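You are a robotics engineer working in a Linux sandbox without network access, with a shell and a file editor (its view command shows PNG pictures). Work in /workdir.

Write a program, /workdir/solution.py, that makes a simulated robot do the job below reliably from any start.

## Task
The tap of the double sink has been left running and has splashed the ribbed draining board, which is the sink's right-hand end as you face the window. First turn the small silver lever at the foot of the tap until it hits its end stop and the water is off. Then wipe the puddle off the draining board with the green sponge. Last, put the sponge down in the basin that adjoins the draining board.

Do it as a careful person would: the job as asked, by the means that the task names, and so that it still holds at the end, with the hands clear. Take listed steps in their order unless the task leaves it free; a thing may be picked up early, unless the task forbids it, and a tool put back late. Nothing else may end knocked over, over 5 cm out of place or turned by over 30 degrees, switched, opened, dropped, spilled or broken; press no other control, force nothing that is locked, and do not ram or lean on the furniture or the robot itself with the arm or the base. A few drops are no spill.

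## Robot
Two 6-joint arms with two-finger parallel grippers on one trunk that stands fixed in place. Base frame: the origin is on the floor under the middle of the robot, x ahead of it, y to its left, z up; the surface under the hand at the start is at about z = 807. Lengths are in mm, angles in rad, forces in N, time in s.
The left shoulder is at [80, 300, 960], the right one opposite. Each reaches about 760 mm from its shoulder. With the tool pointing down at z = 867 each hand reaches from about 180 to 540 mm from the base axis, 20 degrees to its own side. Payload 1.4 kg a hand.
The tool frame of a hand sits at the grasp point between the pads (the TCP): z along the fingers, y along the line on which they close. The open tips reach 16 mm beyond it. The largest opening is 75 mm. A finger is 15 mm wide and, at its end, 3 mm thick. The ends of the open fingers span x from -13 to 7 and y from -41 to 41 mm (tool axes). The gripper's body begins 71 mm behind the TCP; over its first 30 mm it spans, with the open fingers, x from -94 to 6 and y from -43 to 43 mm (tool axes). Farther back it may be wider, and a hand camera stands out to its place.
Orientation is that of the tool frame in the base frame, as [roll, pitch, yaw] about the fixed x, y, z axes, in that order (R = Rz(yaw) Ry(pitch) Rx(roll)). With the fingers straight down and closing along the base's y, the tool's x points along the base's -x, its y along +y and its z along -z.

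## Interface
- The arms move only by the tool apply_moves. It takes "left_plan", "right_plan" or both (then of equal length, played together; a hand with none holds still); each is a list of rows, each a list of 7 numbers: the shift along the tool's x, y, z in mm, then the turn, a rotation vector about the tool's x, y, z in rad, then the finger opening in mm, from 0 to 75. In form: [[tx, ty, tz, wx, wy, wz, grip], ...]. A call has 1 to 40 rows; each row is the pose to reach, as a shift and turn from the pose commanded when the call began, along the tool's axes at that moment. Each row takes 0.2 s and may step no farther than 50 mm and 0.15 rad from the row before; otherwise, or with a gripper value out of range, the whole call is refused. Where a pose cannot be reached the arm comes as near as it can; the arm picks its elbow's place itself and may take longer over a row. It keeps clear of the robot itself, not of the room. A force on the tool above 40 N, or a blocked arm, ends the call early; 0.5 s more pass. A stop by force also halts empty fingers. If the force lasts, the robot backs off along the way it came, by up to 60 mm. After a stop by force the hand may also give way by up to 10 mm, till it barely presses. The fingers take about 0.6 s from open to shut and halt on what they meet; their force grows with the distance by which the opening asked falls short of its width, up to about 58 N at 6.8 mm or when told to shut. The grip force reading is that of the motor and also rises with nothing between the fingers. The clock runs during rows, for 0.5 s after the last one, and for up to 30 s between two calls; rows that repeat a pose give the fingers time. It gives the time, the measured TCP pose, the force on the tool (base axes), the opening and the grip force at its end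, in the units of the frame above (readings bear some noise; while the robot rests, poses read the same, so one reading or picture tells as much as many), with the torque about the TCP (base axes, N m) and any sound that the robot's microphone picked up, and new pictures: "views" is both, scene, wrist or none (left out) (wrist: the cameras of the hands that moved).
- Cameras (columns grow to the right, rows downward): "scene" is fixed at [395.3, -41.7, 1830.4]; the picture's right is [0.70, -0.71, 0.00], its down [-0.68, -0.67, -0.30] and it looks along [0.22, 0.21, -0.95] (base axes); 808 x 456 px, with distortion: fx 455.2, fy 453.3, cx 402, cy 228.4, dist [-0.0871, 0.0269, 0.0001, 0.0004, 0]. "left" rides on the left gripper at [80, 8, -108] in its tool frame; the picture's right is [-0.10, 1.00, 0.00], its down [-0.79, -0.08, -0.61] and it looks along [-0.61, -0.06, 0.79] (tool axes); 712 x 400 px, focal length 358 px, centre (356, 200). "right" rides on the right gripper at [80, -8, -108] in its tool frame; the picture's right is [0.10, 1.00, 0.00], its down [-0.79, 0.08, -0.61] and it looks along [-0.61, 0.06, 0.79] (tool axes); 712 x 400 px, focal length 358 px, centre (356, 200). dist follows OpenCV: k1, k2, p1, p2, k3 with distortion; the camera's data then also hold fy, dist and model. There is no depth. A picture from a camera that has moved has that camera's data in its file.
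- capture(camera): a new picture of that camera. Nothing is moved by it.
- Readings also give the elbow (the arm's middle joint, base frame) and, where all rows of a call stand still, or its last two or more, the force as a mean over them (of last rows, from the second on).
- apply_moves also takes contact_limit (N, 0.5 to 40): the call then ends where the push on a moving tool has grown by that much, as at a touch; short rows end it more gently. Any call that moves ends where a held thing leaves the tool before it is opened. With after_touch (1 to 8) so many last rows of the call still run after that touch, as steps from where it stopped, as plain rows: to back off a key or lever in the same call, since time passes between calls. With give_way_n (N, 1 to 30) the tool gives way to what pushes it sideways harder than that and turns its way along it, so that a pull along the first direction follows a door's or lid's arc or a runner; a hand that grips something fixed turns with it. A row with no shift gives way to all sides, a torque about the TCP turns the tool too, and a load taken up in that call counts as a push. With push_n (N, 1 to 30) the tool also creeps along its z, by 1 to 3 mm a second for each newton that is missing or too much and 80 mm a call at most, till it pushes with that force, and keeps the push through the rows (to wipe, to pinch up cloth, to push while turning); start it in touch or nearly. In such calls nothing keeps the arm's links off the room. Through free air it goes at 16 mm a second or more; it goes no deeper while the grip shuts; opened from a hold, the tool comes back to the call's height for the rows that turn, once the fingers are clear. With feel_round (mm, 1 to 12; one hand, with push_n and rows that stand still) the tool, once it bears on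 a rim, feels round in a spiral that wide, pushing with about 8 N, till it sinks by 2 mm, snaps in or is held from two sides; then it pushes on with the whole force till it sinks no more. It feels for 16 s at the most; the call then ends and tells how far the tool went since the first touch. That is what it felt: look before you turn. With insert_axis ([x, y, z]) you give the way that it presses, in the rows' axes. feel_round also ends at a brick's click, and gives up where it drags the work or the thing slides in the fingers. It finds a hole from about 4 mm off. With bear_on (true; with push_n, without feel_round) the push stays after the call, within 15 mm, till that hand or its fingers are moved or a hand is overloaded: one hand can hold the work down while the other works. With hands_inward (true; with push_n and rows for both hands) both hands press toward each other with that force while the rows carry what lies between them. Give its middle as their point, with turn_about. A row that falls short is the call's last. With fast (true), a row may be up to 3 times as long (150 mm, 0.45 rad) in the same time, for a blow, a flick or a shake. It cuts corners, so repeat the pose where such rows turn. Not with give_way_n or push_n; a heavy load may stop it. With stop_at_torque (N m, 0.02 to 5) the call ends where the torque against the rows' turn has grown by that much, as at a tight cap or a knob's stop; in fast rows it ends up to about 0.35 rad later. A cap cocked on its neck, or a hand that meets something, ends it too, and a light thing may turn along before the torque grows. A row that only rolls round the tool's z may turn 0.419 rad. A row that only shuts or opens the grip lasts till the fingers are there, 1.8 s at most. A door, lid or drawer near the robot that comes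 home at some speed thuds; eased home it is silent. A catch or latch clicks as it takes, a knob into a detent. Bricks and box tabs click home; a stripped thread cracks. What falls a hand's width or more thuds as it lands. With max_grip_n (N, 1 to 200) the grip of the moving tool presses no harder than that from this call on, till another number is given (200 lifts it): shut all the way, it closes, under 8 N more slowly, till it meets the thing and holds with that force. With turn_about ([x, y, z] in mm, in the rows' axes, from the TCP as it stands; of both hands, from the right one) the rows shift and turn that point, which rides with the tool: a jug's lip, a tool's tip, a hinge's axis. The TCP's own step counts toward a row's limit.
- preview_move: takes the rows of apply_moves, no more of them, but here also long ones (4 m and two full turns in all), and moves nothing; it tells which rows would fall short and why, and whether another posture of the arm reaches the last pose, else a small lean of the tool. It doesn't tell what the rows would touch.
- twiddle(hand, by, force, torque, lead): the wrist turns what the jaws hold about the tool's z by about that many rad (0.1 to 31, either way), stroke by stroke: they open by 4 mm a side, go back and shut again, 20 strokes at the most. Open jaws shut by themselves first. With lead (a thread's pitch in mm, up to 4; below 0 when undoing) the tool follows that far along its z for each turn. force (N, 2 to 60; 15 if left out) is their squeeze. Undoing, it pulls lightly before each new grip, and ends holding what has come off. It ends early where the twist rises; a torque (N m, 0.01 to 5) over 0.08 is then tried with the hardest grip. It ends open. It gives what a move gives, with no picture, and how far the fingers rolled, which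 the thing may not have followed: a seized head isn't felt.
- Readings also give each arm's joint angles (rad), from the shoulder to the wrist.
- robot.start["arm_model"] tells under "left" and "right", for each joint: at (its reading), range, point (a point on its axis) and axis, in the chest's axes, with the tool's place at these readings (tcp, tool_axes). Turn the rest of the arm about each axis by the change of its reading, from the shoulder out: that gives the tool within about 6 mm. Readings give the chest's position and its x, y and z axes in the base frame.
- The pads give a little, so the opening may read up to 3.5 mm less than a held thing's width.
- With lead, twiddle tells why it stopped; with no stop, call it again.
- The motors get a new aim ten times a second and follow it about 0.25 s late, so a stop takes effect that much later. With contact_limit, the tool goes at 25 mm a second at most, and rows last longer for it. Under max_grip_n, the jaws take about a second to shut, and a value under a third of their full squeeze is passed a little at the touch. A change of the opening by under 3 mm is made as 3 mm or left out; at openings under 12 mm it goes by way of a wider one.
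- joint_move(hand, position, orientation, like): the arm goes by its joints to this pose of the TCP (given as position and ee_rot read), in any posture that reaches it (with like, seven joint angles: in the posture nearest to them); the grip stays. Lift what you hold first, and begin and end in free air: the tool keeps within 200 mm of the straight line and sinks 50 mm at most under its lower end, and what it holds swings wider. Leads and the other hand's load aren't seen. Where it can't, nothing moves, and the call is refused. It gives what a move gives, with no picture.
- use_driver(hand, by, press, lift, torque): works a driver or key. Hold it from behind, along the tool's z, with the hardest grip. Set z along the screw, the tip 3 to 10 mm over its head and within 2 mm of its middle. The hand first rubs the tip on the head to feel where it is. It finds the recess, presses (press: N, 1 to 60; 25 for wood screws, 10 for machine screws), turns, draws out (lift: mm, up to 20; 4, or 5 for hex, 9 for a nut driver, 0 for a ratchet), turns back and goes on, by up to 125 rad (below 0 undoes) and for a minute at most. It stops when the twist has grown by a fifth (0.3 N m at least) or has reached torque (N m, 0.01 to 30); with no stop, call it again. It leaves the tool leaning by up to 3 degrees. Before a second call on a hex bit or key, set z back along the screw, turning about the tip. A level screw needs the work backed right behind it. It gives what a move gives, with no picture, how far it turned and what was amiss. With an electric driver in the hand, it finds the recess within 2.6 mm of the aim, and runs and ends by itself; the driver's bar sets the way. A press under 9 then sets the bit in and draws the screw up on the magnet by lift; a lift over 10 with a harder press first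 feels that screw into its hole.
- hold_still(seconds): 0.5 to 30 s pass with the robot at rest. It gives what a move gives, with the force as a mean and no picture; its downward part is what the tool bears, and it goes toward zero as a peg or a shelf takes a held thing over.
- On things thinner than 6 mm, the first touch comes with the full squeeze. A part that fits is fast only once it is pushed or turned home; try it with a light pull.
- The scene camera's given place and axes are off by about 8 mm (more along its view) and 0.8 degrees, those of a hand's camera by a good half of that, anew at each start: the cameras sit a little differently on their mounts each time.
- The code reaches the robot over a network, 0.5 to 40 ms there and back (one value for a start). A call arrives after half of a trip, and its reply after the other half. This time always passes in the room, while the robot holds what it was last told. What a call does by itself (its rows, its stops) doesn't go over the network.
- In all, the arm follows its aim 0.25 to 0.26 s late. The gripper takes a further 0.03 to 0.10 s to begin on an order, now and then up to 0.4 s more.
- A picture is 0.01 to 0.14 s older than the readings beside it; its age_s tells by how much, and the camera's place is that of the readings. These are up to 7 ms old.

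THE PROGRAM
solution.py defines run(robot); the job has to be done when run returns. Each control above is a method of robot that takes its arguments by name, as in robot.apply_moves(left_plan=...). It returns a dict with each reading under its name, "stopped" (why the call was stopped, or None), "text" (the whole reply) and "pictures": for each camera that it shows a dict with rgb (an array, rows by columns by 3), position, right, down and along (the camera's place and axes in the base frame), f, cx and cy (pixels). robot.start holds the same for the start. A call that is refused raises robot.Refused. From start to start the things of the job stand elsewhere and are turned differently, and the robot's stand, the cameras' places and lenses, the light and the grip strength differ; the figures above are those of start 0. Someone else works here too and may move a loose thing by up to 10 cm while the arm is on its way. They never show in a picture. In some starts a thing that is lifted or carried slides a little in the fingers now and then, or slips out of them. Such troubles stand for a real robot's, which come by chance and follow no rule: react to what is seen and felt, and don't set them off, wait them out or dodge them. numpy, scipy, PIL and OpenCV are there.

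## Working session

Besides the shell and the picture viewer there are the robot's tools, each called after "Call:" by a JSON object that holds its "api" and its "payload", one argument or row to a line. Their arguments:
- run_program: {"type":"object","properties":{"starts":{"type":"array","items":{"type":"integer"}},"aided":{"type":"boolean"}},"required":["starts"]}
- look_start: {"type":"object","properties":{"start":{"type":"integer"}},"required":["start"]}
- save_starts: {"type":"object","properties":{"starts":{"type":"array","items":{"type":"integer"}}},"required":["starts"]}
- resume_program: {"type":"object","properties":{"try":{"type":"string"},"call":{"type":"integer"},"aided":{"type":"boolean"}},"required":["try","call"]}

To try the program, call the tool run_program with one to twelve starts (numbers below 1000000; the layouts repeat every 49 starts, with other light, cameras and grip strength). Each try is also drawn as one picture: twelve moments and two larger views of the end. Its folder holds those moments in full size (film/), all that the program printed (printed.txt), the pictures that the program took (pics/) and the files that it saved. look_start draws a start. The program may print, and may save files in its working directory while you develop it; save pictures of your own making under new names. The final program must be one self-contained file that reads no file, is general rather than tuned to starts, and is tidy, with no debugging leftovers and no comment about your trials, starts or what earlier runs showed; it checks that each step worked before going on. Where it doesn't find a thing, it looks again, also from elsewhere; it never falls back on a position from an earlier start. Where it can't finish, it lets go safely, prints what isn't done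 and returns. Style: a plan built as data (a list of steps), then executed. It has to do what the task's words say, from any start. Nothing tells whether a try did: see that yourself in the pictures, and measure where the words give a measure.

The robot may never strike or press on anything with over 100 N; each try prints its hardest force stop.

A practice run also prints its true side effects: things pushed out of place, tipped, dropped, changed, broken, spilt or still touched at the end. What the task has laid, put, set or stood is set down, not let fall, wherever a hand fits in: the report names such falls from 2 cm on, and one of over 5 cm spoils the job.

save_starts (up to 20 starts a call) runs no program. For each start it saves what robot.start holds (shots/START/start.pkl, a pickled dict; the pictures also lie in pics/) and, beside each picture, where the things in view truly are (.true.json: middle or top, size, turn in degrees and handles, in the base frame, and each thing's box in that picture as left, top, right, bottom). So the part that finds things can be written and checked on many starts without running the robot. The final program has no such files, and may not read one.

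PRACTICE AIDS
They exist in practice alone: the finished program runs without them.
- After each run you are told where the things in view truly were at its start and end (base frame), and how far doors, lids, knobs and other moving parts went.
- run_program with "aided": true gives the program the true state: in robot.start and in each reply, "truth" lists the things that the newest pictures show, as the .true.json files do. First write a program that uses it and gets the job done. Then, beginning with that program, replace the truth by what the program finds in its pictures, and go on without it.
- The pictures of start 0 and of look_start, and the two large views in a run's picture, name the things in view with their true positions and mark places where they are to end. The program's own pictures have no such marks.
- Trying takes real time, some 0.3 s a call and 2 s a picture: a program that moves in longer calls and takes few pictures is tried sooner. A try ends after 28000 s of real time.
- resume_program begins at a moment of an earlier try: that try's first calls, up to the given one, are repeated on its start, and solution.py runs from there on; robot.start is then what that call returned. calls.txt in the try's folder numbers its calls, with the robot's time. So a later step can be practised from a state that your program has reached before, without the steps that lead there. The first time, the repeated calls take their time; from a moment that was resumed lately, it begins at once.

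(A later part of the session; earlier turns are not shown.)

```bash
cd /workdir/dev && ls && wc -l p[0-9]*.py dbg.py && cat p1_geo.py p2_see.py
```

```text
core0.py
dbg.py
ed.py
env.py
fake.py
fing.py
lib.py
lint.py
mk.sh
mos.py
mv.py
p1_geo.py
p2_see.py
p3_tap.py
p3b_water.py
p4_arm.py
p5_job.py
reg.py
sinks.pkl
sm.sh
t1.py
t10.py
t2.py
t3.py
t4.py
t5.py
t6.py
t7.py
t8.py
t9.py
x1.py
x2.py
x3.py
  149 p1_geo.py
  153 p2_see.py
  165 p3_tap.py
   55 p3b_water.py
  178 p4_arm.py
  491 p5_job.py
   21 dbg.py
 1212 total
"""Shut the tap, wipe the draining board, and lay the sponge in the basin beside it.

Lengths are in mm and angles in rad. The sink's own frame has its origin over the middle of the
right basin, level with the draining board; x points to the window, y to the left and z up.
"""
from collections import namedtuple
from contextlib import suppress
from itertools import product

import cv2
import numpy as np
from scipy.optimize import least_squares
from scipy.spatial.transform import Rotation

DEG = np.pi / 180
X, Y, Z = np.eye(3)

# The shapes by which things are recognised (sink frame).
SINK_X, SINK_Y, COUNTER_DROP = (-273, 310), (-490, 815), 30
BASIN_HALF_X, BASIN_CORNER, BASIN_DEPTH, BASIN_TAPER = 208, 70, 165, 0.2
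RIGHT_BASIN_Y, LEFT_BASIN_Y = (-177, 175), (217, 530)
RIB_XS, RIB_Y, RIB_WIDTH = np.linspace(-183, 179, 9), (-466, -215), 11
TAP_FOOT = np.array([261.7, 148.0, 0.0])
SPOUT_MOUTH = np.array([34.0, 99.0, 250.0])
FOOT_HEIGHT, FOOT_RADIUS, SPOUT_RADIUS, HUB_RADIUS = 76.0, 22.0, 10.7, 16.0
LEVER_PIVOT = np.array([261.7, 95.0, 45.0])
LEVER_LENGTH, LEVER_WIDTH, LEVER_THICKNESS, LEVER_TRAVEL = 92.0, 12.0, 6.5, 50 * DEG
SPONGE_SIZE = np.array([90.0, 60.0, 29.0])
SPONGE_REST = 17.5  # height of its middle when it lies on the ribs

# The robot.
SHOULDER = {"left": np.array([60.0, 300.0, 960.0]), "right": np.array([60.0, -300.0, 960.0])}
SHOULDER_LINK, UPPER_ARM, FOREARM, WRIST_LINK = 20.0, 264.0, 252.1, 74.0
LONGEST_SPAN = UPPER_ARM + FOREARM - 3
WRIST_IN_TOOL = np.array([-44.0, 0.0, -166.5])
JOINT_RANGES = np.array([(-2.5, 2.5), (-1.5, 2.0), (0.0, 2.8), (-1.53, 1.53), (-1.53, 1.53), (-2.05, 2.05)])
JOINT_STIFFNESS = np.array([80e3, 80e3, 80e3, 11e3, 11e3, 11e3])  # N mm per rad
TIP_IN_TOOL, PINCH_IN_TOOL = np.array([0.0, 0.0, 16.0]), np.array([-2.0, 0.0, 7.0])
HAND_CORNERS = np.array(list(product((68, 92), (-20, 20), (-96, -120)))  # camera
                        + list(product((6, -94), (-43, 43), (-71, -190))))  # body and wrist
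OPEN = 75.0

# How the work is done.
TAP_STATIONS = [(20, 0, 100, 20, 62), (50, -10, 85, 25, 66), (-20, 0, 130, 15, 56)]  # x, y, z, heading, tilt
CLOSE_TO_TAP, BEFORE_TAP = (130, 55, 100, 20, 70), (-90, 0, 115, 10, 58)
LEVER_GRIP_RADIUS = 84.0
HAND_FLEX = 1.0 * DEG  # of the lever's angle for each N, which the motors don't sense
SPONGE_GRIP = 40.0
WIPE_FORCE, DRAG_FORCE, LAY_FORCE, MOST_LEVER_FORCE = 5.0, 2.5, 2.0, 26.0  # N
SPONGE_FRICTION = 0.6
BOARD_X, BOARD_Y = (-200, 170), (-440, -235)  # where the sponge's middle lies safely on the board


class Unfinished(Exception):
    """A step could not be brought to its end."""


# ---------------------------------------------------------------- geometry

def turn(vector):
    return Rotation.from_rotvec(vector).as_matrix()


def turn_between(start, end):
    """Rotation vector, in base axes, that takes one orientation to another."""
    return Rotation.from_matrix(end @ start.T).as_rotvec()


def wrap(angle, period=2 * np.pi):
    return (angle + period / 2) % period - period / 2


def length(vector):
    return np.linalg.norm(vector, axis=-1)


def unit(vector):
    return vector / length(vector)[..., None]


def bearing(vector):
    return np.arctan2(vector[..., 1], vector[..., 0])


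def hand_axes(heading, tilt, roll=0.0):
    """Tool axes with the fingers raised from straight down by tilt toward the heading."""
    return turn(heading * Z) @ turn((np.pi - tilt) * Y) @ turn(roll * Z)


class Pose(namedtuple("Pose", "at axes")):
    """A frame: its origin, and its axes as columns."""

    def to_world(self, points):
        return np.asarray(points, float) @ self.axes.T + self.at

    def to_local(self, points):
        return (np.asarray(points, float) - self.at) @ self.axes

    def shifted(self, shift):
        return Pose(self.at + shift, self.axes)

    def carrying(self, local):
        return Pose(self.to_world(local.at), self.axes @ local.axes)

    def inverse(self):
        return Pose(-self.at @ self.axes, self.axes.T)

    def toward(self, other, share):
        return Pose(self.at + share * (other.at - self.at),
                    turn(share * turn_between(self.axes, other.axes)) @ self.axes)

    @property
    def heading(self):
        return bearing(self.axes[:, 0])


def in_steps(start, goals, shift, angle):
    """Poses from the start through the goals that differ by no more than this shift and angle."""
    path = []
    for goal in goals:
        count = max(length(goal.at - start.at) / shift, length(turn_between(start.axes, goal.axes)) / angle)
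        path += [start.toward(goal, share) for share in np.linspace(0, 1, int(count) + 2)[1:]]
        start = goal
    return path


def lying(at, heading):
    return Pose(np.asarray(at, float), turn(heading * Z))


def segments(points, spacing):
    """A polyline cut into short pieces: an array of pieces by 2 ends by 3 coordinates."""
    pieces = []
    points = np.asarray(points, float)
    for start, end in zip(points, points[1:]):
        cuts = np.linspace(start, end, max(1, round(length(end - start) / spacing)) + 1)
        pieces += zip(cuts, cuts[1:])
    return np.array(pieces)


def rounded_rectangle(xs, ys, radius, z, per_corner=4):
    centres = [(xs[1] - radius, ys[1] - radius), (xs[0] + radius, ys[1] - radius),
               (xs[0] + radius, ys[0] + radius), (xs[1] - radius, ys[0] + radius)]
    ring = [(x + radius * np.cos(a), y + radius * np.sin(a), z)
            for k, (x, y) in enumerate(centres)
            for a in np.linspace(k, k + 1, per_corner) * np.pi / 2]
    return np.array(ring + ring[:1])


# ---------------------------------------------------------------- pictures

class View:
    """A picture with its camera. The camera's axes are the picture's right, down and along."""

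    DIRECTIONS = 12

    def __init__(self, picture, camera=None):
        self.rgb = np.asarray(picture["rgb"], np.uint8)
        self.camera = camera or Pose(
            np.array(picture["position"], float),
            np.column_stack([picture["right"], picture["down"], picture["along"]]))
        self.focal = np.array([picture["f"], picture.get("fy", picture["f"])])
        self.centre = np.array([picture["cx"], picture["cy"]])
        self.distortion = picture.get("dist")
        self.hidden = np.zeros(self.rgb.shape[:2], bool)
        self._edges = {}

    def pixels(self, points):
        local = self.camera.to_local(points)
        flat = local[..., :2] / np.maximum(local[..., 2:], 1.0)
        if self.distortion is not None:
            k1, k2, p1, p2, k3 = self.distortion
            r2 = np.minimum((flat ** 2).sum(-1, keepdims=True), 4.0)
            flat = (flat * (1 + r2 * (k1 + r2 * (k2 + r2 * k3)))
                    + 2 * flat.prod(-1, keepdims=True) * [p1, p2] + (r2 + 2 * flat ** 2) * [p2, p1])
        return flat * self.focal + self.centre

    def shows(self, pixels, margin=0):
        size = np.array(self.rgb.shape[1::-1])
        return ((pixels >= margin) & (pixels <= size - 1 - margin)).all(-1)

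    def sample(self, image, points):
        """An image of this view, resampled at a two-dimensional grid of points in the room."""
        return cv2.remap(image, self.pixels(points).astype(np.float32), None, cv2.INTER_LINEAR)

    def edges(self, blur):
        """For each pixel and direction, how clearly an edge runs that way."""
        if not self._edges:
            tones = cv2.GaussianBlur(np.log(self.rgb.astype(np.float32) + 25), (0, 0), 0.7)
            gx, gy = (cv2.Scharr(tones, -1, *order) / 32 for order in ((1, 0), (0, 1)))
            cos2, sin2 = (gy * gy - gx * gx).mean(2), (-2 * gx * gy).mean(2)
            contrast, direction = np.hypot(cos2, sin2) ** 0.5, np.arctan2(sin2, cos2) / 2
            angles = np.arange(self.DIRECTIONS, dtype=np.float32) * np.pi / self.DIRECTIONS
            tuning = np.exp(4 * (np.cos(2 * (direction[..., None] - angles)) - 1))
            tuning -= tuning.mean(2, keepdims=True)
            self._edges[0] = tuning * (~self.hidden * contrast / (contrast + 0.025))[..., None]
        if blur not in self._edges:
            self._edges[blur] = cv2.GaussianBlur(self._edges[0], (0, 0), blur)
        return self._edges[blur]

    def support(self, pieces, blur=0.7):
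        """How well the picture's edges bear out each piece of an outline."""
        ends = self.pixels(pieces)
        middle = ends.mean(-2)
        seen = self.shows(middle, 1)
        cell = np.rint(middle * seen[..., None]).astype(int)
        way = np.rint(bearing(ends[..., 1, :] - ends[..., 0, :]) / np.pi * self.DIRECTIONS)
        return seen * self.edges(blur)[cell[..., 1], cell[..., 0], way.astype(int) % self.DIRECTIONS]


def climb(score, guess, spread, blurs, crowd=120):
    """Cross-entropy search for the parameters with the best score, one round for each blur."""
    random = np.random.default_rng(0)
    best = middle = np.array(guess, float)
    scatter = np.diag(np.square(spread, dtype=float))
    for blur in blurs:
        trials = np.vstack([best, random.multivariate_normal(middle, scatter, crowd)])
        scores = score(trials, blur)
        elite = trials[np.argsort(-scores)[:crowd // 8]]
        scatter = 0.4 * scatter + 0.6 * (elite - middle).T @ (elite - middle) / len(elite)
        best, middle = elite[0], elite.mean(0)
    return best, scores.max()


def placed(points, origins, axes):
    """The points in each of many frames."""
    moved = points.reshape(-1, 3) @ axes.transpose(0, 2, 1) + origins[:, None]
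    return moved.reshape(len(origins), *points.shape)


def best_few(trials, scores, count, apart):
    """The best trials that lie at least so far apart."""
    chosen = []
    for index in np.argsort(-scores):
        if all((np.abs(trials[index] - other) > apart).any() for other in chosen):
            chosen.append(trials[index])
            if len(chosen) == count:
                break
    return chosen


def grid(*ranges):
    return np.stack(np.meshgrid(*ranges, indexing="ij"), -1).astype(float)


SHARPENING = [3] * 4 + [1.5] * 6 + [0.7] * 10


def sink_outline(spacing):
    lines = [rounded_rectangle(SINK_X, SINK_Y, 5, 0, 2)]
    for (low, high), (out, z) in product((RIGHT_BASIN_Y, LEFT_BASIN_Y), ((0, -3), (10, 0))):
        half = BASIN_HALF_X + out
        lines.append(rounded_rectangle((-half, half), (low - out, high + out), BASIN_CORNER + out, z))
    for x, side in product(RIB_XS, (-0.5, 0.5)):
        lines.append([(x + side * RIB_WIDTH, y, 1) for y in RIB_Y])
    rim = segments(lines[0], spacing / 2)
    return np.concatenate([rim] + [segments(line, spacing) for line in lines[1:]])


def find_sink(view):
    """The sink's frame from a picture of the scene camera, or None."""
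    def score_with(outline):
        def score(trials, blur):
            pieces = placed(outline, trials[:, :3], turn(trials[:, 3:] * Z))
            return view.support(pieces, blur).mean(1)
        return score

    trials = grid(np.arange(400, 720, 14), np.arange(-100, 540, 14), [840],
                  np.arange(-15, 16, 2.5) * DEG).reshape(-1, 4)
    coarse, fine = score_with(sink_outline(130)), score_with(sink_outline(35))
    scores = np.concatenate([coarse(part, 3) for part in np.array_split(trials, 30)])
    fits = [climb(fine, guess, [8, 8, 12, DEG], SHARPENING)
            for guess in best_few(trials, scores, 6, [30, 30, 1, 4 * DEG])]
    best, quality = max(fits, key=lambda fit: fit[1])
    DBG('sink', best, [f[1] for f in fits])
    return Pose(best[:3], turn(best[3] * Z)) if quality > 0.1 else None


def finger_outline():
    """The edges of the open fingers as the hand's camera sees them (tool frame)."""
    back = [(5, 2, 15.5), (6.5, 6.9, -12), (6.5, 22.1, -49)]
    pad = [(-5, 0, 15), (-19, 0, -1), (-39, 0, -31)]
    tip = [(5, 2, 15.7), (5, 0, 15.7), (-5, 0, 15.7)]
    finger = np.concatenate([segments(back, 2.5), segments(pad, 3), segments(tip, 1.5)])
    finger += OPEN / 2 * Y
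    return np.concatenate([finger, finger * [1, -1, 1]])


def find_camera_mount(picture, tool):
    """Where a hand's camera really sits in the tool frame, judged by the open fingers in view."""
    given = tool.inverse().carrying(View(picture).camera)
    view, outline = View(picture, given), finger_outline()

    def score(trials, blur):
        pieces = placed(outline, trials[:, :3], turn(trials[:, 3:]))
        return view.support(pieces, blur).mean(1) - 0.004 * length(trials[:, 3:] / (0.5 * DEG)) ** 2

    best, quality = climb(score, np.zeros(6), [5] * 3 + [0.4 * DEG] * 3, [6] * 3 + SHARPENING, 300)
    DBG('mount', best[:3], best[3:] / DEG, quality)
    return Pose(best[:3], turn(best[3:])).inverse().carrying(given) if quality > 0.25 else None
```

```bash
cd /workdir/dev && cat p3_tap.py p3b_water.py
```

```text
def widened(mask, by):
    return cv2.dilate(mask.astype(np.uint8), np.ones((2 * by + 1,) * 2, np.uint8)) > 0


def finger_cover(view, tool, opening):
    """The part of a hand camera's picture that the gripper itself fills."""
    cover = np.zeros(view.rgb.shape[:2], np.uint8)
    parts = [[(5, 2, 16), (-5, 0, 16), (-19, 0, -1), (-27, 0, -12), (6.5, 7, -12), (6.5, 0, 10)],
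             [(6.5, 7, -12), (6.5, 0, -12), (-27, 0, -12), (-60, 0, -60), (6.5, 23, -49), (6.5, 23, -75)]]
    shapes = [(np.array(part) + opening / 2 * Y) * [1, side, 1] for part in parts for side in (1, -1)]
    shapes.append(list(product((6.5, -40), (-62, 62), (-61, -85))))
    for shape in shapes:
        corners = np.rint(view.pixels(tool.to_world(shape))).astype(np.int32)
        cv2.fillConvexPoly(cover, cv2.convexHull(corners), 1)
    return widened(cover, 5)


def find_lean(view, sink, doubt):
    """The turn that sets a hand's camera right: most long straight edges run along the sink's axes."""
    grey = cv2.cvtColor((16 * np.sqrt(view.rgb, dtype=float)).astype(np.uint8), cv2.COLOR_RGB2GRAY)
    lines = cv2.createLineSegmentDetector().detect(grey)[0]
    ends = np.zeros((0, 2, 2)) if lines is None else lines.reshape(-1, 2, 2)
    column, row = np.clip(ends.mean(1), 0, np.array(grey.shape[::-1]) - 1).astype(int).T
    sizes = length(ends[:, 1] - ends[:, 0])
    usable = (sizes > 30) & ~(view.hidden | widened(green_mask(view), 8))[row, column]
    ends, sizes = ends[usable], sizes[usable]
    rays = unit(np.insert((ends - view.centre) / view.focal, 2, 1, axis=-1)) @ view.camera.axes.T
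    normals = unit(np.cross(rays[:, 0], rays[:, 1]))
    foreshortening = np.sqrt(1.01 - (unit(rays.sum(1)) @ sink.axes) ** 2)

    def score(trials, blur):
        misses = (np.abs(normals @ turn(-trials) @ sink.axes) / foreshortening).min(-1)
        tolerance = blur * (0.4 * DEG + 0.6 / sizes)
        return (sizes / (1 + (misses / tolerance) ** 2)).sum(1) - 12 * length(trials / doubt) ** 2

    best, quality = climb(score, np.zeros(3), [doubt] * 3, SHARPENING, 400)
    DBG('lean', best / DEG, quality, sizes.sum())
    return best


def tap_outline(eye):
    """The edges of the tap without its lever, as seen from a point (sink frame)."""
    def flanks(start, end, radius):
        aside = radius * unit(np.cross(end - start, start - eye))
        return [[start + aside, end + aside], [start - aside, end - aside]]

    def arc(centre, radius, across, half_angle):
        angles = np.linspace(-half_angle, half_angle, round(half_angle * radius / 2) + 1)[:, None]
        return centre + radius * (across * np.sin(angles) - X * np.cos(angles))

    shoulder, cap = TAP_FOOT + FOOT_HEIGHT * Z, LEVER_PIVOT - 9 * Y
    lines = (flanks(TAP_FOOT, shoulder, FOOT_RADIUS) + flanks(shoulder, shoulder + 70 * Z, SPOUT_RADIUS)
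             + flanks(cap, cap + 42 * Y, HUB_RADIUS)
             + [arc(cap, HUB_RADIUS, Z, np.pi), arc(LEVER_PIVOT + 11.5 * Y, HUB_RADIUS, Z, 1.3),
                arc(shoulder, FOOT_RADIUS, Y, 1.3), arc(TAP_FOOT, FOOT_RADIUS, Y, 1.3)])
    rim = [(BASIN_HALF_X, y, 0) for y in (-100, 100)]
    return np.concatenate([segments(line, 4) for line in lines] + [segments(rim, 12)])


def lever_outline():
    """The edges of the shut lever, about its pivot."""
    end = np.array([(-2 * LEVER_LENGTH, a * LEVER_WIDTH, b * LEVER_THICKNESS)
                    for a, b in ((1, 1), (1, -1), (-1, -1), (-1, 1), (1, 1))]) / 2
    edges = [segments([corner, [-17, *corner[1:]]], 4) for corner in end[1:4]]
    return np.concatenate(edges + [segments(end, 1.2)])


def find_tap(view, sink):
    """How far the tap is from where a hand's camera expects it, and its lever's angle; or None."""
    pivot = sink.to_world(LEVER_PIVOT)
    body, lever = tap_outline(sink.to_local(view.camera.at)) - LEVER_PIVOT, lever_outline()
    distance = length(pivot - view.camera.at)

    def score(trials, blur, lever_counts=True):
        origins, axes = pivot + trials[:, :3], turn(trials[:, 4:]) @ sink.axes
        total = view.support(placed(body, origins, axes), blur).sum(1)
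        if lever_counts:
            bar = placed(lever, origins, axes @ turn(trials[:, 3:4] * Y))
            clear_of_hub = bar[..., 0, 2] > origins[:, 2:] + HUB_RADIUS
            total += (view.support(bar, blur) * clear_of_hub).sum(1)
        return total / len(body) - 0.005 * length(trials[:, 4:] / (0.5 * DEG)) ** 2

    across = np.linspace(-1, 1, 61) * (40 + 0.08 * distance)
    shifts = grid(across, across, np.array([-0.07, 0, 0.07]) * distance).reshape(-1, 3)
    trials = np.pad(shifts @ view.camera.axes.T, ((0, 0), (0, 4)))
    scores = np.concatenate([score(part, 1.5, False) for part in np.array_split(trials, 20)])
    fits = []
    for guess in best_few(trials, scores, 4, 8):
        angles = guess + np.outer(np.arange(0, 60, 2) * DEG, np.eye(7)[3])
        guess = angles[score(angles, 1.5).argmax()]
        fits.append(climb(score, guess, [8, 4, 3, 2 * DEG] + [0.4 * DEG] * 3, SHARPENING[4:], 240))
    best, quality = max(fits, key=lambda fit: fit[1])
    DBG('tap', best[:3], best[3:] / DEG, [f[1] for f in fits], quality)
    return (best[:3], best[3]) if quality > 0.2 and best[3] < LEVER_TRAVEL + 8 * DEG else None


def green_mask(view):
    red, green, blue = cv2.GaussianBlur(view.rgb.astype(np.float32), (0, 0), 0.8).transpose(2, 0, 1) + 4
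    least = np.interp(green, [190, 240], [0.21, 0.35])  # glaring steel looks slightly green
    mask = (2 * green - red - blue > least * green) & (green > 1.1 * red)
    mask = cv2.morphologyEx((mask & ~view.hidden).astype(np.uint8), cv2.MORPH_OPEN, np.ones((3, 3), np.uint8))
    return cv2.morphologyEx(mask, cv2.MORPH_CLOSE, np.ones((5, 5), np.uint8))


def sponge_silhouette(view, sponge):
    x, y, z = SPONGE_SIZE / 2
    ring = rounded_rectangle((-x, x), (-y, y), 8, z)
    corners = view.pixels(sponge.to_world(np.vstack([ring, ring * [1, 1, -1]])))
    return corners[cv2.convexHull(corners.astype(np.float32), returnPoints=False)[:, 0]]


def fit_sponge(view, mask, guess, height_doubt):
    """The lying sponge whose silhouette best matches a mask, and the overlap of the two."""
    contours = cv2.findContours(mask, cv2.RETR_EXTERNAL, cv2.CHAIN_APPROX_NONE)[0]
    border = np.concatenate(contours)[:, 0]
    border = border[::len(border) // 200 + 1]
    free = view.shows(border, 2) & ~widened(view.hidden, 2)[border[:, 1], border[:, 0]]

    def pose_of(change):
        return Pose(guess.at + change[:3], turn(change[3] * DEG * Z) @ guess.axes)

    def misfit(change):
        corners = sponge_silhouette(view, pose_of(change))
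        normals = unit(np.roll(corners, -1, 0) - corners)[:, ::-1] * [1, -1]
        outside = (border @ normals.T - (corners * normals).sum(1)).max(1) + 0.5
        return np.r_[np.arcsinh(np.where(free, outside, np.maximum(outside, 0)) / 2),
                     change[:3] / [60, 60, height_doubt]]

    fits = [least_squares(misfit, [1, 1, 0, spin], x_scale=10, max_nfev=50) for spin in (5, 50, 95, -40)]
    sponge = pose_of(min(fits, key=lambda fit: fit.cost).x)
    drawn = cv2.fillConvexPoly(np.zeros_like(mask), np.rint(sponge_silhouette(view, sponge)).astype(np.int32), 1)
    return sponge, (drawn & mask)[~view.hidden].sum() / max((drawn | mask)[~view.hidden].sum(), 1)


def alike(sponge, other, distance):
    return length(sponge.at - other.at) < distance and abs(wrap(sponge.heading - other.heading, np.pi)) < 10 * DEG


def resting_places():
    """Where the sponge's middle can be when it lies on the sink, in its right basin or on the counter."""
    places = grid(np.arange(*SINK_X, 4), np.arange(SINK_Y[0] - 200, LEFT_BASIN_Y[0], 4), [SPONGE_REST]).reshape(-1, 3)
    places[(np.abs(places[:, :2]) < [BASIN_HALF_X, RIGHT_BASIN_Y[1]]).all(1), 2] -= BASIN_DEPTH
    places[places[:, 1] < SINK_Y[0], 2] -= COUNTER_DROP
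    return places


def find_sponge(view, sink, height_doubt, expected=None):
    """The sponge's pose and how well it matches; or None and 0."""
    count, labels, stats, _ = cv2.connectedComponentsWithStats(green_mask(view))
    places = sink.to_world(resting_places())
    places = places[view.shows(view.pixels(places))]
    pixels = view.pixels(places)
    over = labels[tuple(np.rint(pixels).astype(int).T[::-1])]
    areas = stats[:, cv2.CC_STAT_AREA] * (np.bincount(over, minlength=count) > 20)
    areas[0] = 0
    fits = [(None, 0.0)]
    for label in np.argsort(-areas)[:2]:
        if areas[label] < max(150, 0.2 * areas.max()):
            break
        levels = [places[(over == label) & (places[:, 2] == z)] for z in np.unique(places[over == label, 2])]
        guesses = [expected] if expected else [Pose(level.mean(0), sink.axes) for level in levels]
        fits += [fit_sponge(view, (labels == label).astype(np.uint8), guess, height_doubt) for guess in guesses]
    return max(fits, key=lambda fit: fit[1])


Puddle = namedtuple("Puddle", "middle radius contrast")


def board_tones(view, sink, points):
    """Log of the red at points of the sink, which water dims; nan where the steel can't be seen."""
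    points = sink.to_world(points)
    blur = 2 * view.focal[0] / length(points - view.camera.at).mean()
    red = cv2.GaussianBlur(view.rgb[..., 0].astype(np.float32), (0, 0), blur)
    red[view.hidden | widened(green_mask(view), round(6 * blur))] = np.nan
    return np.where(view.shows(view.pixels(points), 1), np.log(view.sample(red, points) + 5), np.nan)


def find_puddle(view, sink):
    """The patch of the draining board that is most clearly darker than the steel on all its sides."""
    places = grid(np.arange(SINK_X[0] + 25, BASIN_HALF_X + 25, 2),
                  np.arange(SINK_Y[0] + 10, RIGHT_BASIN_Y[0] - 15, 2), [0])[:, :, 0]
    tones = np.pad(board_tones(view, sink, places), 50, constant_values=np.nan)
    ways = turn(np.arange(8)[:, None] * np.pi / 8 * Z)[:, :2, 0]

    def ring(radius):
        return np.array([np.roll(tones, shift, (0, 1)) + np.roll(tones, -shift, (0, 1))
                         for shift in np.rint(ways * radius / 2).astype(int)])[:, 50:-50, 50:-50] / 2

    radii = np.arange(26, 80, 4)
    steps = np.array([np.sort(np.nan_to_num(ring(r + 8) - ring(r - 8), nan=-0.01), 0)[1:4].mean(0) for r in radii])
    size, row, column = np.unravel_index(steps.argmax(), steps.shape)
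    DBG('puddle', places[row, column], radii[size], steps.max(), steps[:, length(places - [-102, -256, 0]) > 70].max())
    return Puddle(places[row, column], radii[size], steps.max())


def wet_places(view, sink, puddle):
    """The points, 2 mm apart, where the puddle still lies; None if the view can't tell."""
    along, across = (np.arange(-half, half + 1, 2) for half in (puddle.radius + 16, puddle.radius + 8))
    places = puddle.middle + grid(across, along, [0])[:, :, 0]
    tones = board_tones(view, sink, places)
    dimming = np.linspace(tones[:, :3].mean(1), tones[:, -3:].mean(1), len(along)).T - tones
    wet = cv2.morphologyEx((dimming > 0.07).astype(np.uint8), cv2.MORPH_OPEN, np.ones((5, 5), np.uint8))
    DBG('wet', int(4 * wet.sum()), 'nan', np.isnan(dimming).mean(), 'glare', (tones > np.log(256)).mean())
    return places[wet > 0] if (np.isnan(dimming) | (tones > np.log(256))).mean() < 0.1 else None


def stream_strength(view, sink):
    """How clearly a thin bright line falls from the spout."""
    brightness = np.log(view.rgb.astype(np.float32).mean(2) + 25)
    brightness[view.hidden] = np.nan
    mouth = sink.to_world(SPOUT_MOUTH)
    aside = unit(np.cross(mouth - view.camera.at, Z))
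    sheet = mouth + grid(np.arange(20, 380, 4), np.arange(-21, 22, 1.5)) @ [-Z, aside]
    tones = view.sample(brightness, sheet)
    ridge = tones[:, 5:-5] - np.maximum(tones[:, :-10], tones[:, 10:])
    ridge = ridge[~np.isnan(ridge).any(1)]
    DBG('stream', len(ridge), np.clip(ridge, -0.1, 0.1).mean(0).max() if len(ridge) else 0, np.clip(ridge, -0.1, 0.1).sum(0).argmax() * 1.5 - 13.5 if len(ridge) else 0)
    return np.clip(ridge, -0.1, 0.1).mean(0).max() if len(ridge) > 20 else 0.0
```

```bash
cd /workdir/dev && cat p4_arm.py dbg.py mk.sh sm.sh ed.py
```

```text
# ---------------------------------------------------------------- the arms

Posture = namedtuple("Posture", "angles axes points margin")


def posture(side, pose):
    """The six joints' angles and axes, a point on each, and how far (about mm) the arm is from its limits."""
    base, centre, fingers = SHOULDER[side], pose.to_world(WRIST_IN_TOOL), pose.axes[:, 2]
    outward = unit((centre - base) * [1, 1, 0])
    across = np.array([-outward[1], outward[0], 0])

    def direction(angle):
        return np.sin(angle) * outward + np.cos(angle) * Z

    pitch = np.arctan2(fingers @ outward, fingers[2])
    swing = direction(pitch + np.pi / 2)
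    shoulder, wrist = base + SHOULDER_LINK * outward, centre - WRIST_LINK * direction(pitch)
    span = length(wrist - shoulder)
    bend = np.arccos((np.clip(span, 20, LONGEST_SPAN) ** 2 - UPPER_ARM ** 2 - FOREARM ** 2) / (2 * UPPER_ARM * FOREARM))
    lean = (np.arctan2((wrist - shoulder) @ outward, wrist[2] - shoulder[2])
            - np.arctan2(FOREARM * np.sin(bend), UPPER_ARM + FOREARM * np.cos(bend)))
    roll = -np.arctan2(swing @ pose.axes[:, 1], swing @ pose.axes[:, 0])
    angles = np.array([bearing(outward), lean, bend, wrap(pitch - lean - bend), -np.arcsin(fingers @ across), roll])
    spare = np.minimum(JOINT_RANGES[:, 1] - angles, angles - JOINT_RANGES[:, 0]).min()
    return Posture(angles, np.array([Z, across, across, across, swing, fingers]),
                   np.array([base, shoulder, shoulder + UPPER_ARM * direction(lean), wrist, centre, centre]),
                   min(LONGEST_SPAN - span, 200 * spare))


def bent(pose, joints, angles):
    """The tool's pose after each joint has turned on by its angle."""
    for bend, point in zip(turn(joints.axes * angles[:, None])[::-1], joints.points[::-1]):
        pose = Pose(point + bend @ (pose.at - point), bend @ pose.axes)
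    return pose


class Arm:
    """One arm, moved by poses in the room.

    The hand is not quite where the motors say. What its camera finds out about that is kept as
    slack in the three wrist joints and an offset; they turn a pose as read into one in the room.
    """

    def __init__(self, robot, side):
        self.robot, self.side = robot, side
        self.slack, self.offset = np.zeros(3), np.zeros(3)
        self._note(robot.start)
        self.sent, self.grip = self.read, OPEN
        self.mount = find_camera_mount(robot.start["pictures"][side], self.read)

    def _note(self, reply):
        angles = reply[f"{self.side}_ee_rot"]
        self.read = Pose(np.array(reply[f"{self.side}_position"], float),
                         Rotation.from_euler("xyz", angles).as_matrix())
        self.opening, self.squeeze = reply[f"{self.side}_opening"], reply[f"{self.side}_grip_force"]

    def in_room(self, pose):
        return bent(pose, posture(self.side, pose), np.r_[0, 0, 0, self.slack]).shifted(self.offset)

    def command_for(self, pose):
        command = pose
        for _ in range(2):
            command = pose.carrying(self.in_room(command).inverse().carrying(command))
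        return command

    @property
    def pose(self):
        return self.in_room(self.read)

    @property
    def aim(self):
        return self.in_room(self.sent)

    def margin(self, *poses):
        return min(posture(self.side, self.command_for(pose)).margin for pose in poses)

    def outward(self, point):
        return bearing(point - self.offset - SHOULDER[self.side])

    def pressing(self, pose, force):
        """The aim with which the soft joints, held back at the pose, exert this force there."""
        joints = posture(self.side, self._within_reach(self.command_for(pose)))
        torques = np.cross(joints.axes, pose.at - self.offset - joints.points) @ force
        return bent(pose.shifted(-self.offset), joints, torques / JOINT_STIFFNESS).shifted(self.offset)

    def picture(self):
        reply = self.robot.capture(camera=self.side)
        DBG_TRUTH(reply)
        return reply["pictures"][self.side]

    def look(self, sink, doubt=1.5 * DEG):
        """A view from the hand's camera, after its straight edges have corrected the wrist's slack."""
        view = View(self.picture(), self.pose.carrying(self.mount))
        view.hidden = finger_cover(view, self.pose, self.opening)
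        if doubt:
            axes = posture(self.side, self.read).axes[3:]
            self.slack = self.slack + np.linalg.solve(axes.T, find_lean(view, sink, doubt))
            DBG('slack', self.slack / DEG)
            view.camera = self.pose.carrying(self.mount)
        DBG_VIEW(self, view)
        return view

    def move(self, *poses, grip=None, step=30.0, rest=1, **options):
        """Goes through the poses on straight lines. False if the robot stopped on the way."""
        self.grip = self.grip if grip is None else grip
        straight = in_steps(self.sent, map(self.command_for, poses), step, 0.11)
        path = in_steps(self.sent, map(self._within_reach, straight), 45, 0.14)
        path += (path[-1:] or [self.sent]) * rest
        for first in range(0, len(path), 40):
            part = path[first:first + 40]
            local = [self.sent.inverse().carrying(pose) for pose in part]
            plan = [np.r_[at, Rotation.from_matrix(axes).as_rotvec(), self.grip].tolist() for at, axes in local]
            reply = self.robot.apply_moves(**{f"{self.side}_plan": plan}, **options)
            self._note(reply)
            self.sent = self._stop_on([self.sent] + part) if reply["stopped"] else part[-1]
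            DBG_MOVE(self, reply)
            if reply["stopped"]:
                return False
        return True

    def ease_to(self, goal):
        """Arrives in ever shorter legs, each of which allows for the lag that friction left in the last."""
        start, lag = self.pose, np.zeros(3)
        for share in (0.5, 0.8, 1.0, 1.0):
            if not self.move(Pose(start.toward(goal, share).at + lag, goal.axes), step=10):
                return False
            lag = self.sent.at - self.read.at
            if length(goal.at - self.pose.at) < 2.5 or length(lag) > 25:
                break
        return True

    def bear_down(self, pose, force):
        """Lowers the hand till something carries the force. Gives the pose at that height, or None."""
        self.ease_to(pose)
        for _ in range(4):
            self.move(self.pressing(pose, -force * Z), step=8)
            sunk = pose.at[2] - self.pose.at[2]
            pose = pose.shifted(-sunk * Z)
            if sunk < 4:
                return pose
        return None

    def slide(self, start, shift, force):
        """Moves the sponge under the hand sideways while bearing down on it."""
        push = force * (SPONGE_FRICTION * unit(shift) - Z)
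        return self.move(*(self.pressing(start.shifted(share * shift), push) for share in np.linspace(0, 1, 4)), step=9)

    def back_off(self, distance):
        self.move(self.aim.shifted(-distance * self.aim.axes[:, 2]), step=15)

    def cover(self, view):
        """The part of another camera's picture that this arm fills."""
        cover = np.zeros(view.rgb.shape[:2], np.uint8)
        joints = posture(self.side, self.read).points[1:5] + self.offset
        chain = segments(np.vstack([joints, self.pose.to_world([(-44, 0, -80), (-20, 0, -40)])]), 20)
        for centre, radius in [(point, 62) for point in chain[:, 1]] + [(self.pose.to_world(self.mount.at), 30)]:
            depth = view.camera.to_local(centre)[2]
            if depth > radius:
                cv2.circle(cover, np.rint(view.pixels(centre)).astype(int).tolist(),
                           round(radius * view.focal[0] / depth), 1, -1)
        return cover > 0

    def _stop_on(self, path):
        """After a stop, the command lies on the path, as far along as the tool got."""
        places = [a.toward(b, share) for a, b in zip(path, path[1:]) for share in np.linspace(0, 1, 9)]
        return min(places, key=lambda place: length(place.at - self.read.at)
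                   + 20 * np.abs(place.axes - self.read.axes).max())

    def _within_reach(self, pose):
        """A row that fell short would lose track of the command, so the joints' ranges are kept beforehand."""
        wanted = posture(self.side, pose)
        if wanted.margin > 0:
            return pose
        now = posture(self.side, self.sent)
        DBG_IF(wanted.margin < -10, '  drawn in', -round(wanted.margin))
        return bent(self.sent, now, np.clip(wanted.angles, *JOINT_RANGES.T) - now.angles)


import pickle
np.set_printoptions(precision=1, suppress=True, linewidth=200)
DBG_N=[0]; DBG_T={}
def DBG(*a):
    with open('log.txt','a') as f: print(*[round(float(x),3) if isinstance(x,(float,np.floating)) else [round(float(y),2) for y in x] if isinstance(x,list) else x for x in a],file=f)
def DBG_TRUTH(r):
    for t in r.get('truth') or []:
        s=None
        if t['name']=='tap lever': s=t['now']
        if t['name']=='sponge':
            k=np.array(t['corners']); e=sorted([k[1]-k[0],k[2]-k[1]],key=lambda v:np.hypot(*v[:2])); s=(t['centre'],round(wrap(bearing(e[1]),np.pi)/DEG),t['top_z'],[round(np.hypot(*v[:2])) for v in e])
        if s is not None and DBG_T.get(t['name'])!=s: DBG_T[t['name']]=s; DBG('  TRUE',t['name'],s)
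def DBG_MOVE(a,r):
    extra=[l for l in r['text'].split('\n') if not l.startswith(('left','right','chest','clock','stopped'))]
    DBG(f"  [{r['clock']:.0f}s] {a.side[0]} at",a.pose.at,'lag',a.read.at-a.sent.at,'F',np.array(r[a.side+'_contact_force']),'g',round(a.grip),a.opening,r[a.side+'_grip_force'],'m%.0f'%posture(a.side,a.sent).margin,(r['stopped'] or '')[:90],*extra)
def DBG_VIEW(a,v):
    DBG_N[0]+=1; DBG('  view',DBG_N[0],a.side if a else 'scene')
    pickle.dump(dict(rgb=v.rgb,f=v.focal[0],fy=v.focal[1],cx=v.centre[0],cy=v.centre[1],dist=v.distortion,camera=tuple(v.camera),**(dict(side=a.side,pose=tuple(a.pose),read=tuple(a.read),mount=tuple(a.mount),opening=a.opening) if a else dict(side='scene')),sink=DBG_N[1:]),open(f'view{DBG_N[0]:03d}.pkl','wb'))
def DBG_IF(c,*a):
    if c: DBG(*a)
def DBG_LOOK(j,a): a.look(j.sink,0)
cd /workdir/dev; python - <<'P'
import glob
open('../solution.py','w').write(''.join(open(f).read() for f in sorted(glob.glob('p[0-9]*.py')))+open('dbg.py').read())
P
python lint.py
# short summary of logs
for d in /workdir/runs/$1; do echo "== $(basename $d): $(grep -v -e view -e '^lean' -e '^mount' -e slack -e '^sink' -e STEP -e 'TRUE tap' $d/log.txt | awk '/^lever/{n++; if($2>m)m=$2; a=$3; next} /^  \[/{ if($0~/stopped|leant|thud|heard/){ sub(/ at .* m-?[0-9]+ /," "); print substr($0,1,110)}; next} {if(n){printf "lever n%d f%.1f a%.0f\n",n,m,a; n=0;m=0} print}' | sed -E 's/^(tap [^]]*\]) \[ *([0-9.]+).* ([0-9.]+)$/\1 \2 q\3/; s/([0-9]\.[0-9][0-9])[0-9]/\1/g; s/([0-9][0-9])\.[0-9]*/\1/g; s/ +/ /g' | tr '\n' ';')"; done
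def sub(f,*pairs):
    s=open('/workdir/dev/'+f).read()
    for a,b in zip(pairs[::2],pairs[1::2]):
        if isinstance(a,tuple):
            i=s.index(a[0]); j=s.index(a[1],i) if a[1] else len(s); s=s[:i]+b+s[j:]
        else:
            assert s.count(a)==1,(s.count(a),a); s=s.replace(a,b)
    open('/workdir/dev/'+f,'w').write(s)
```

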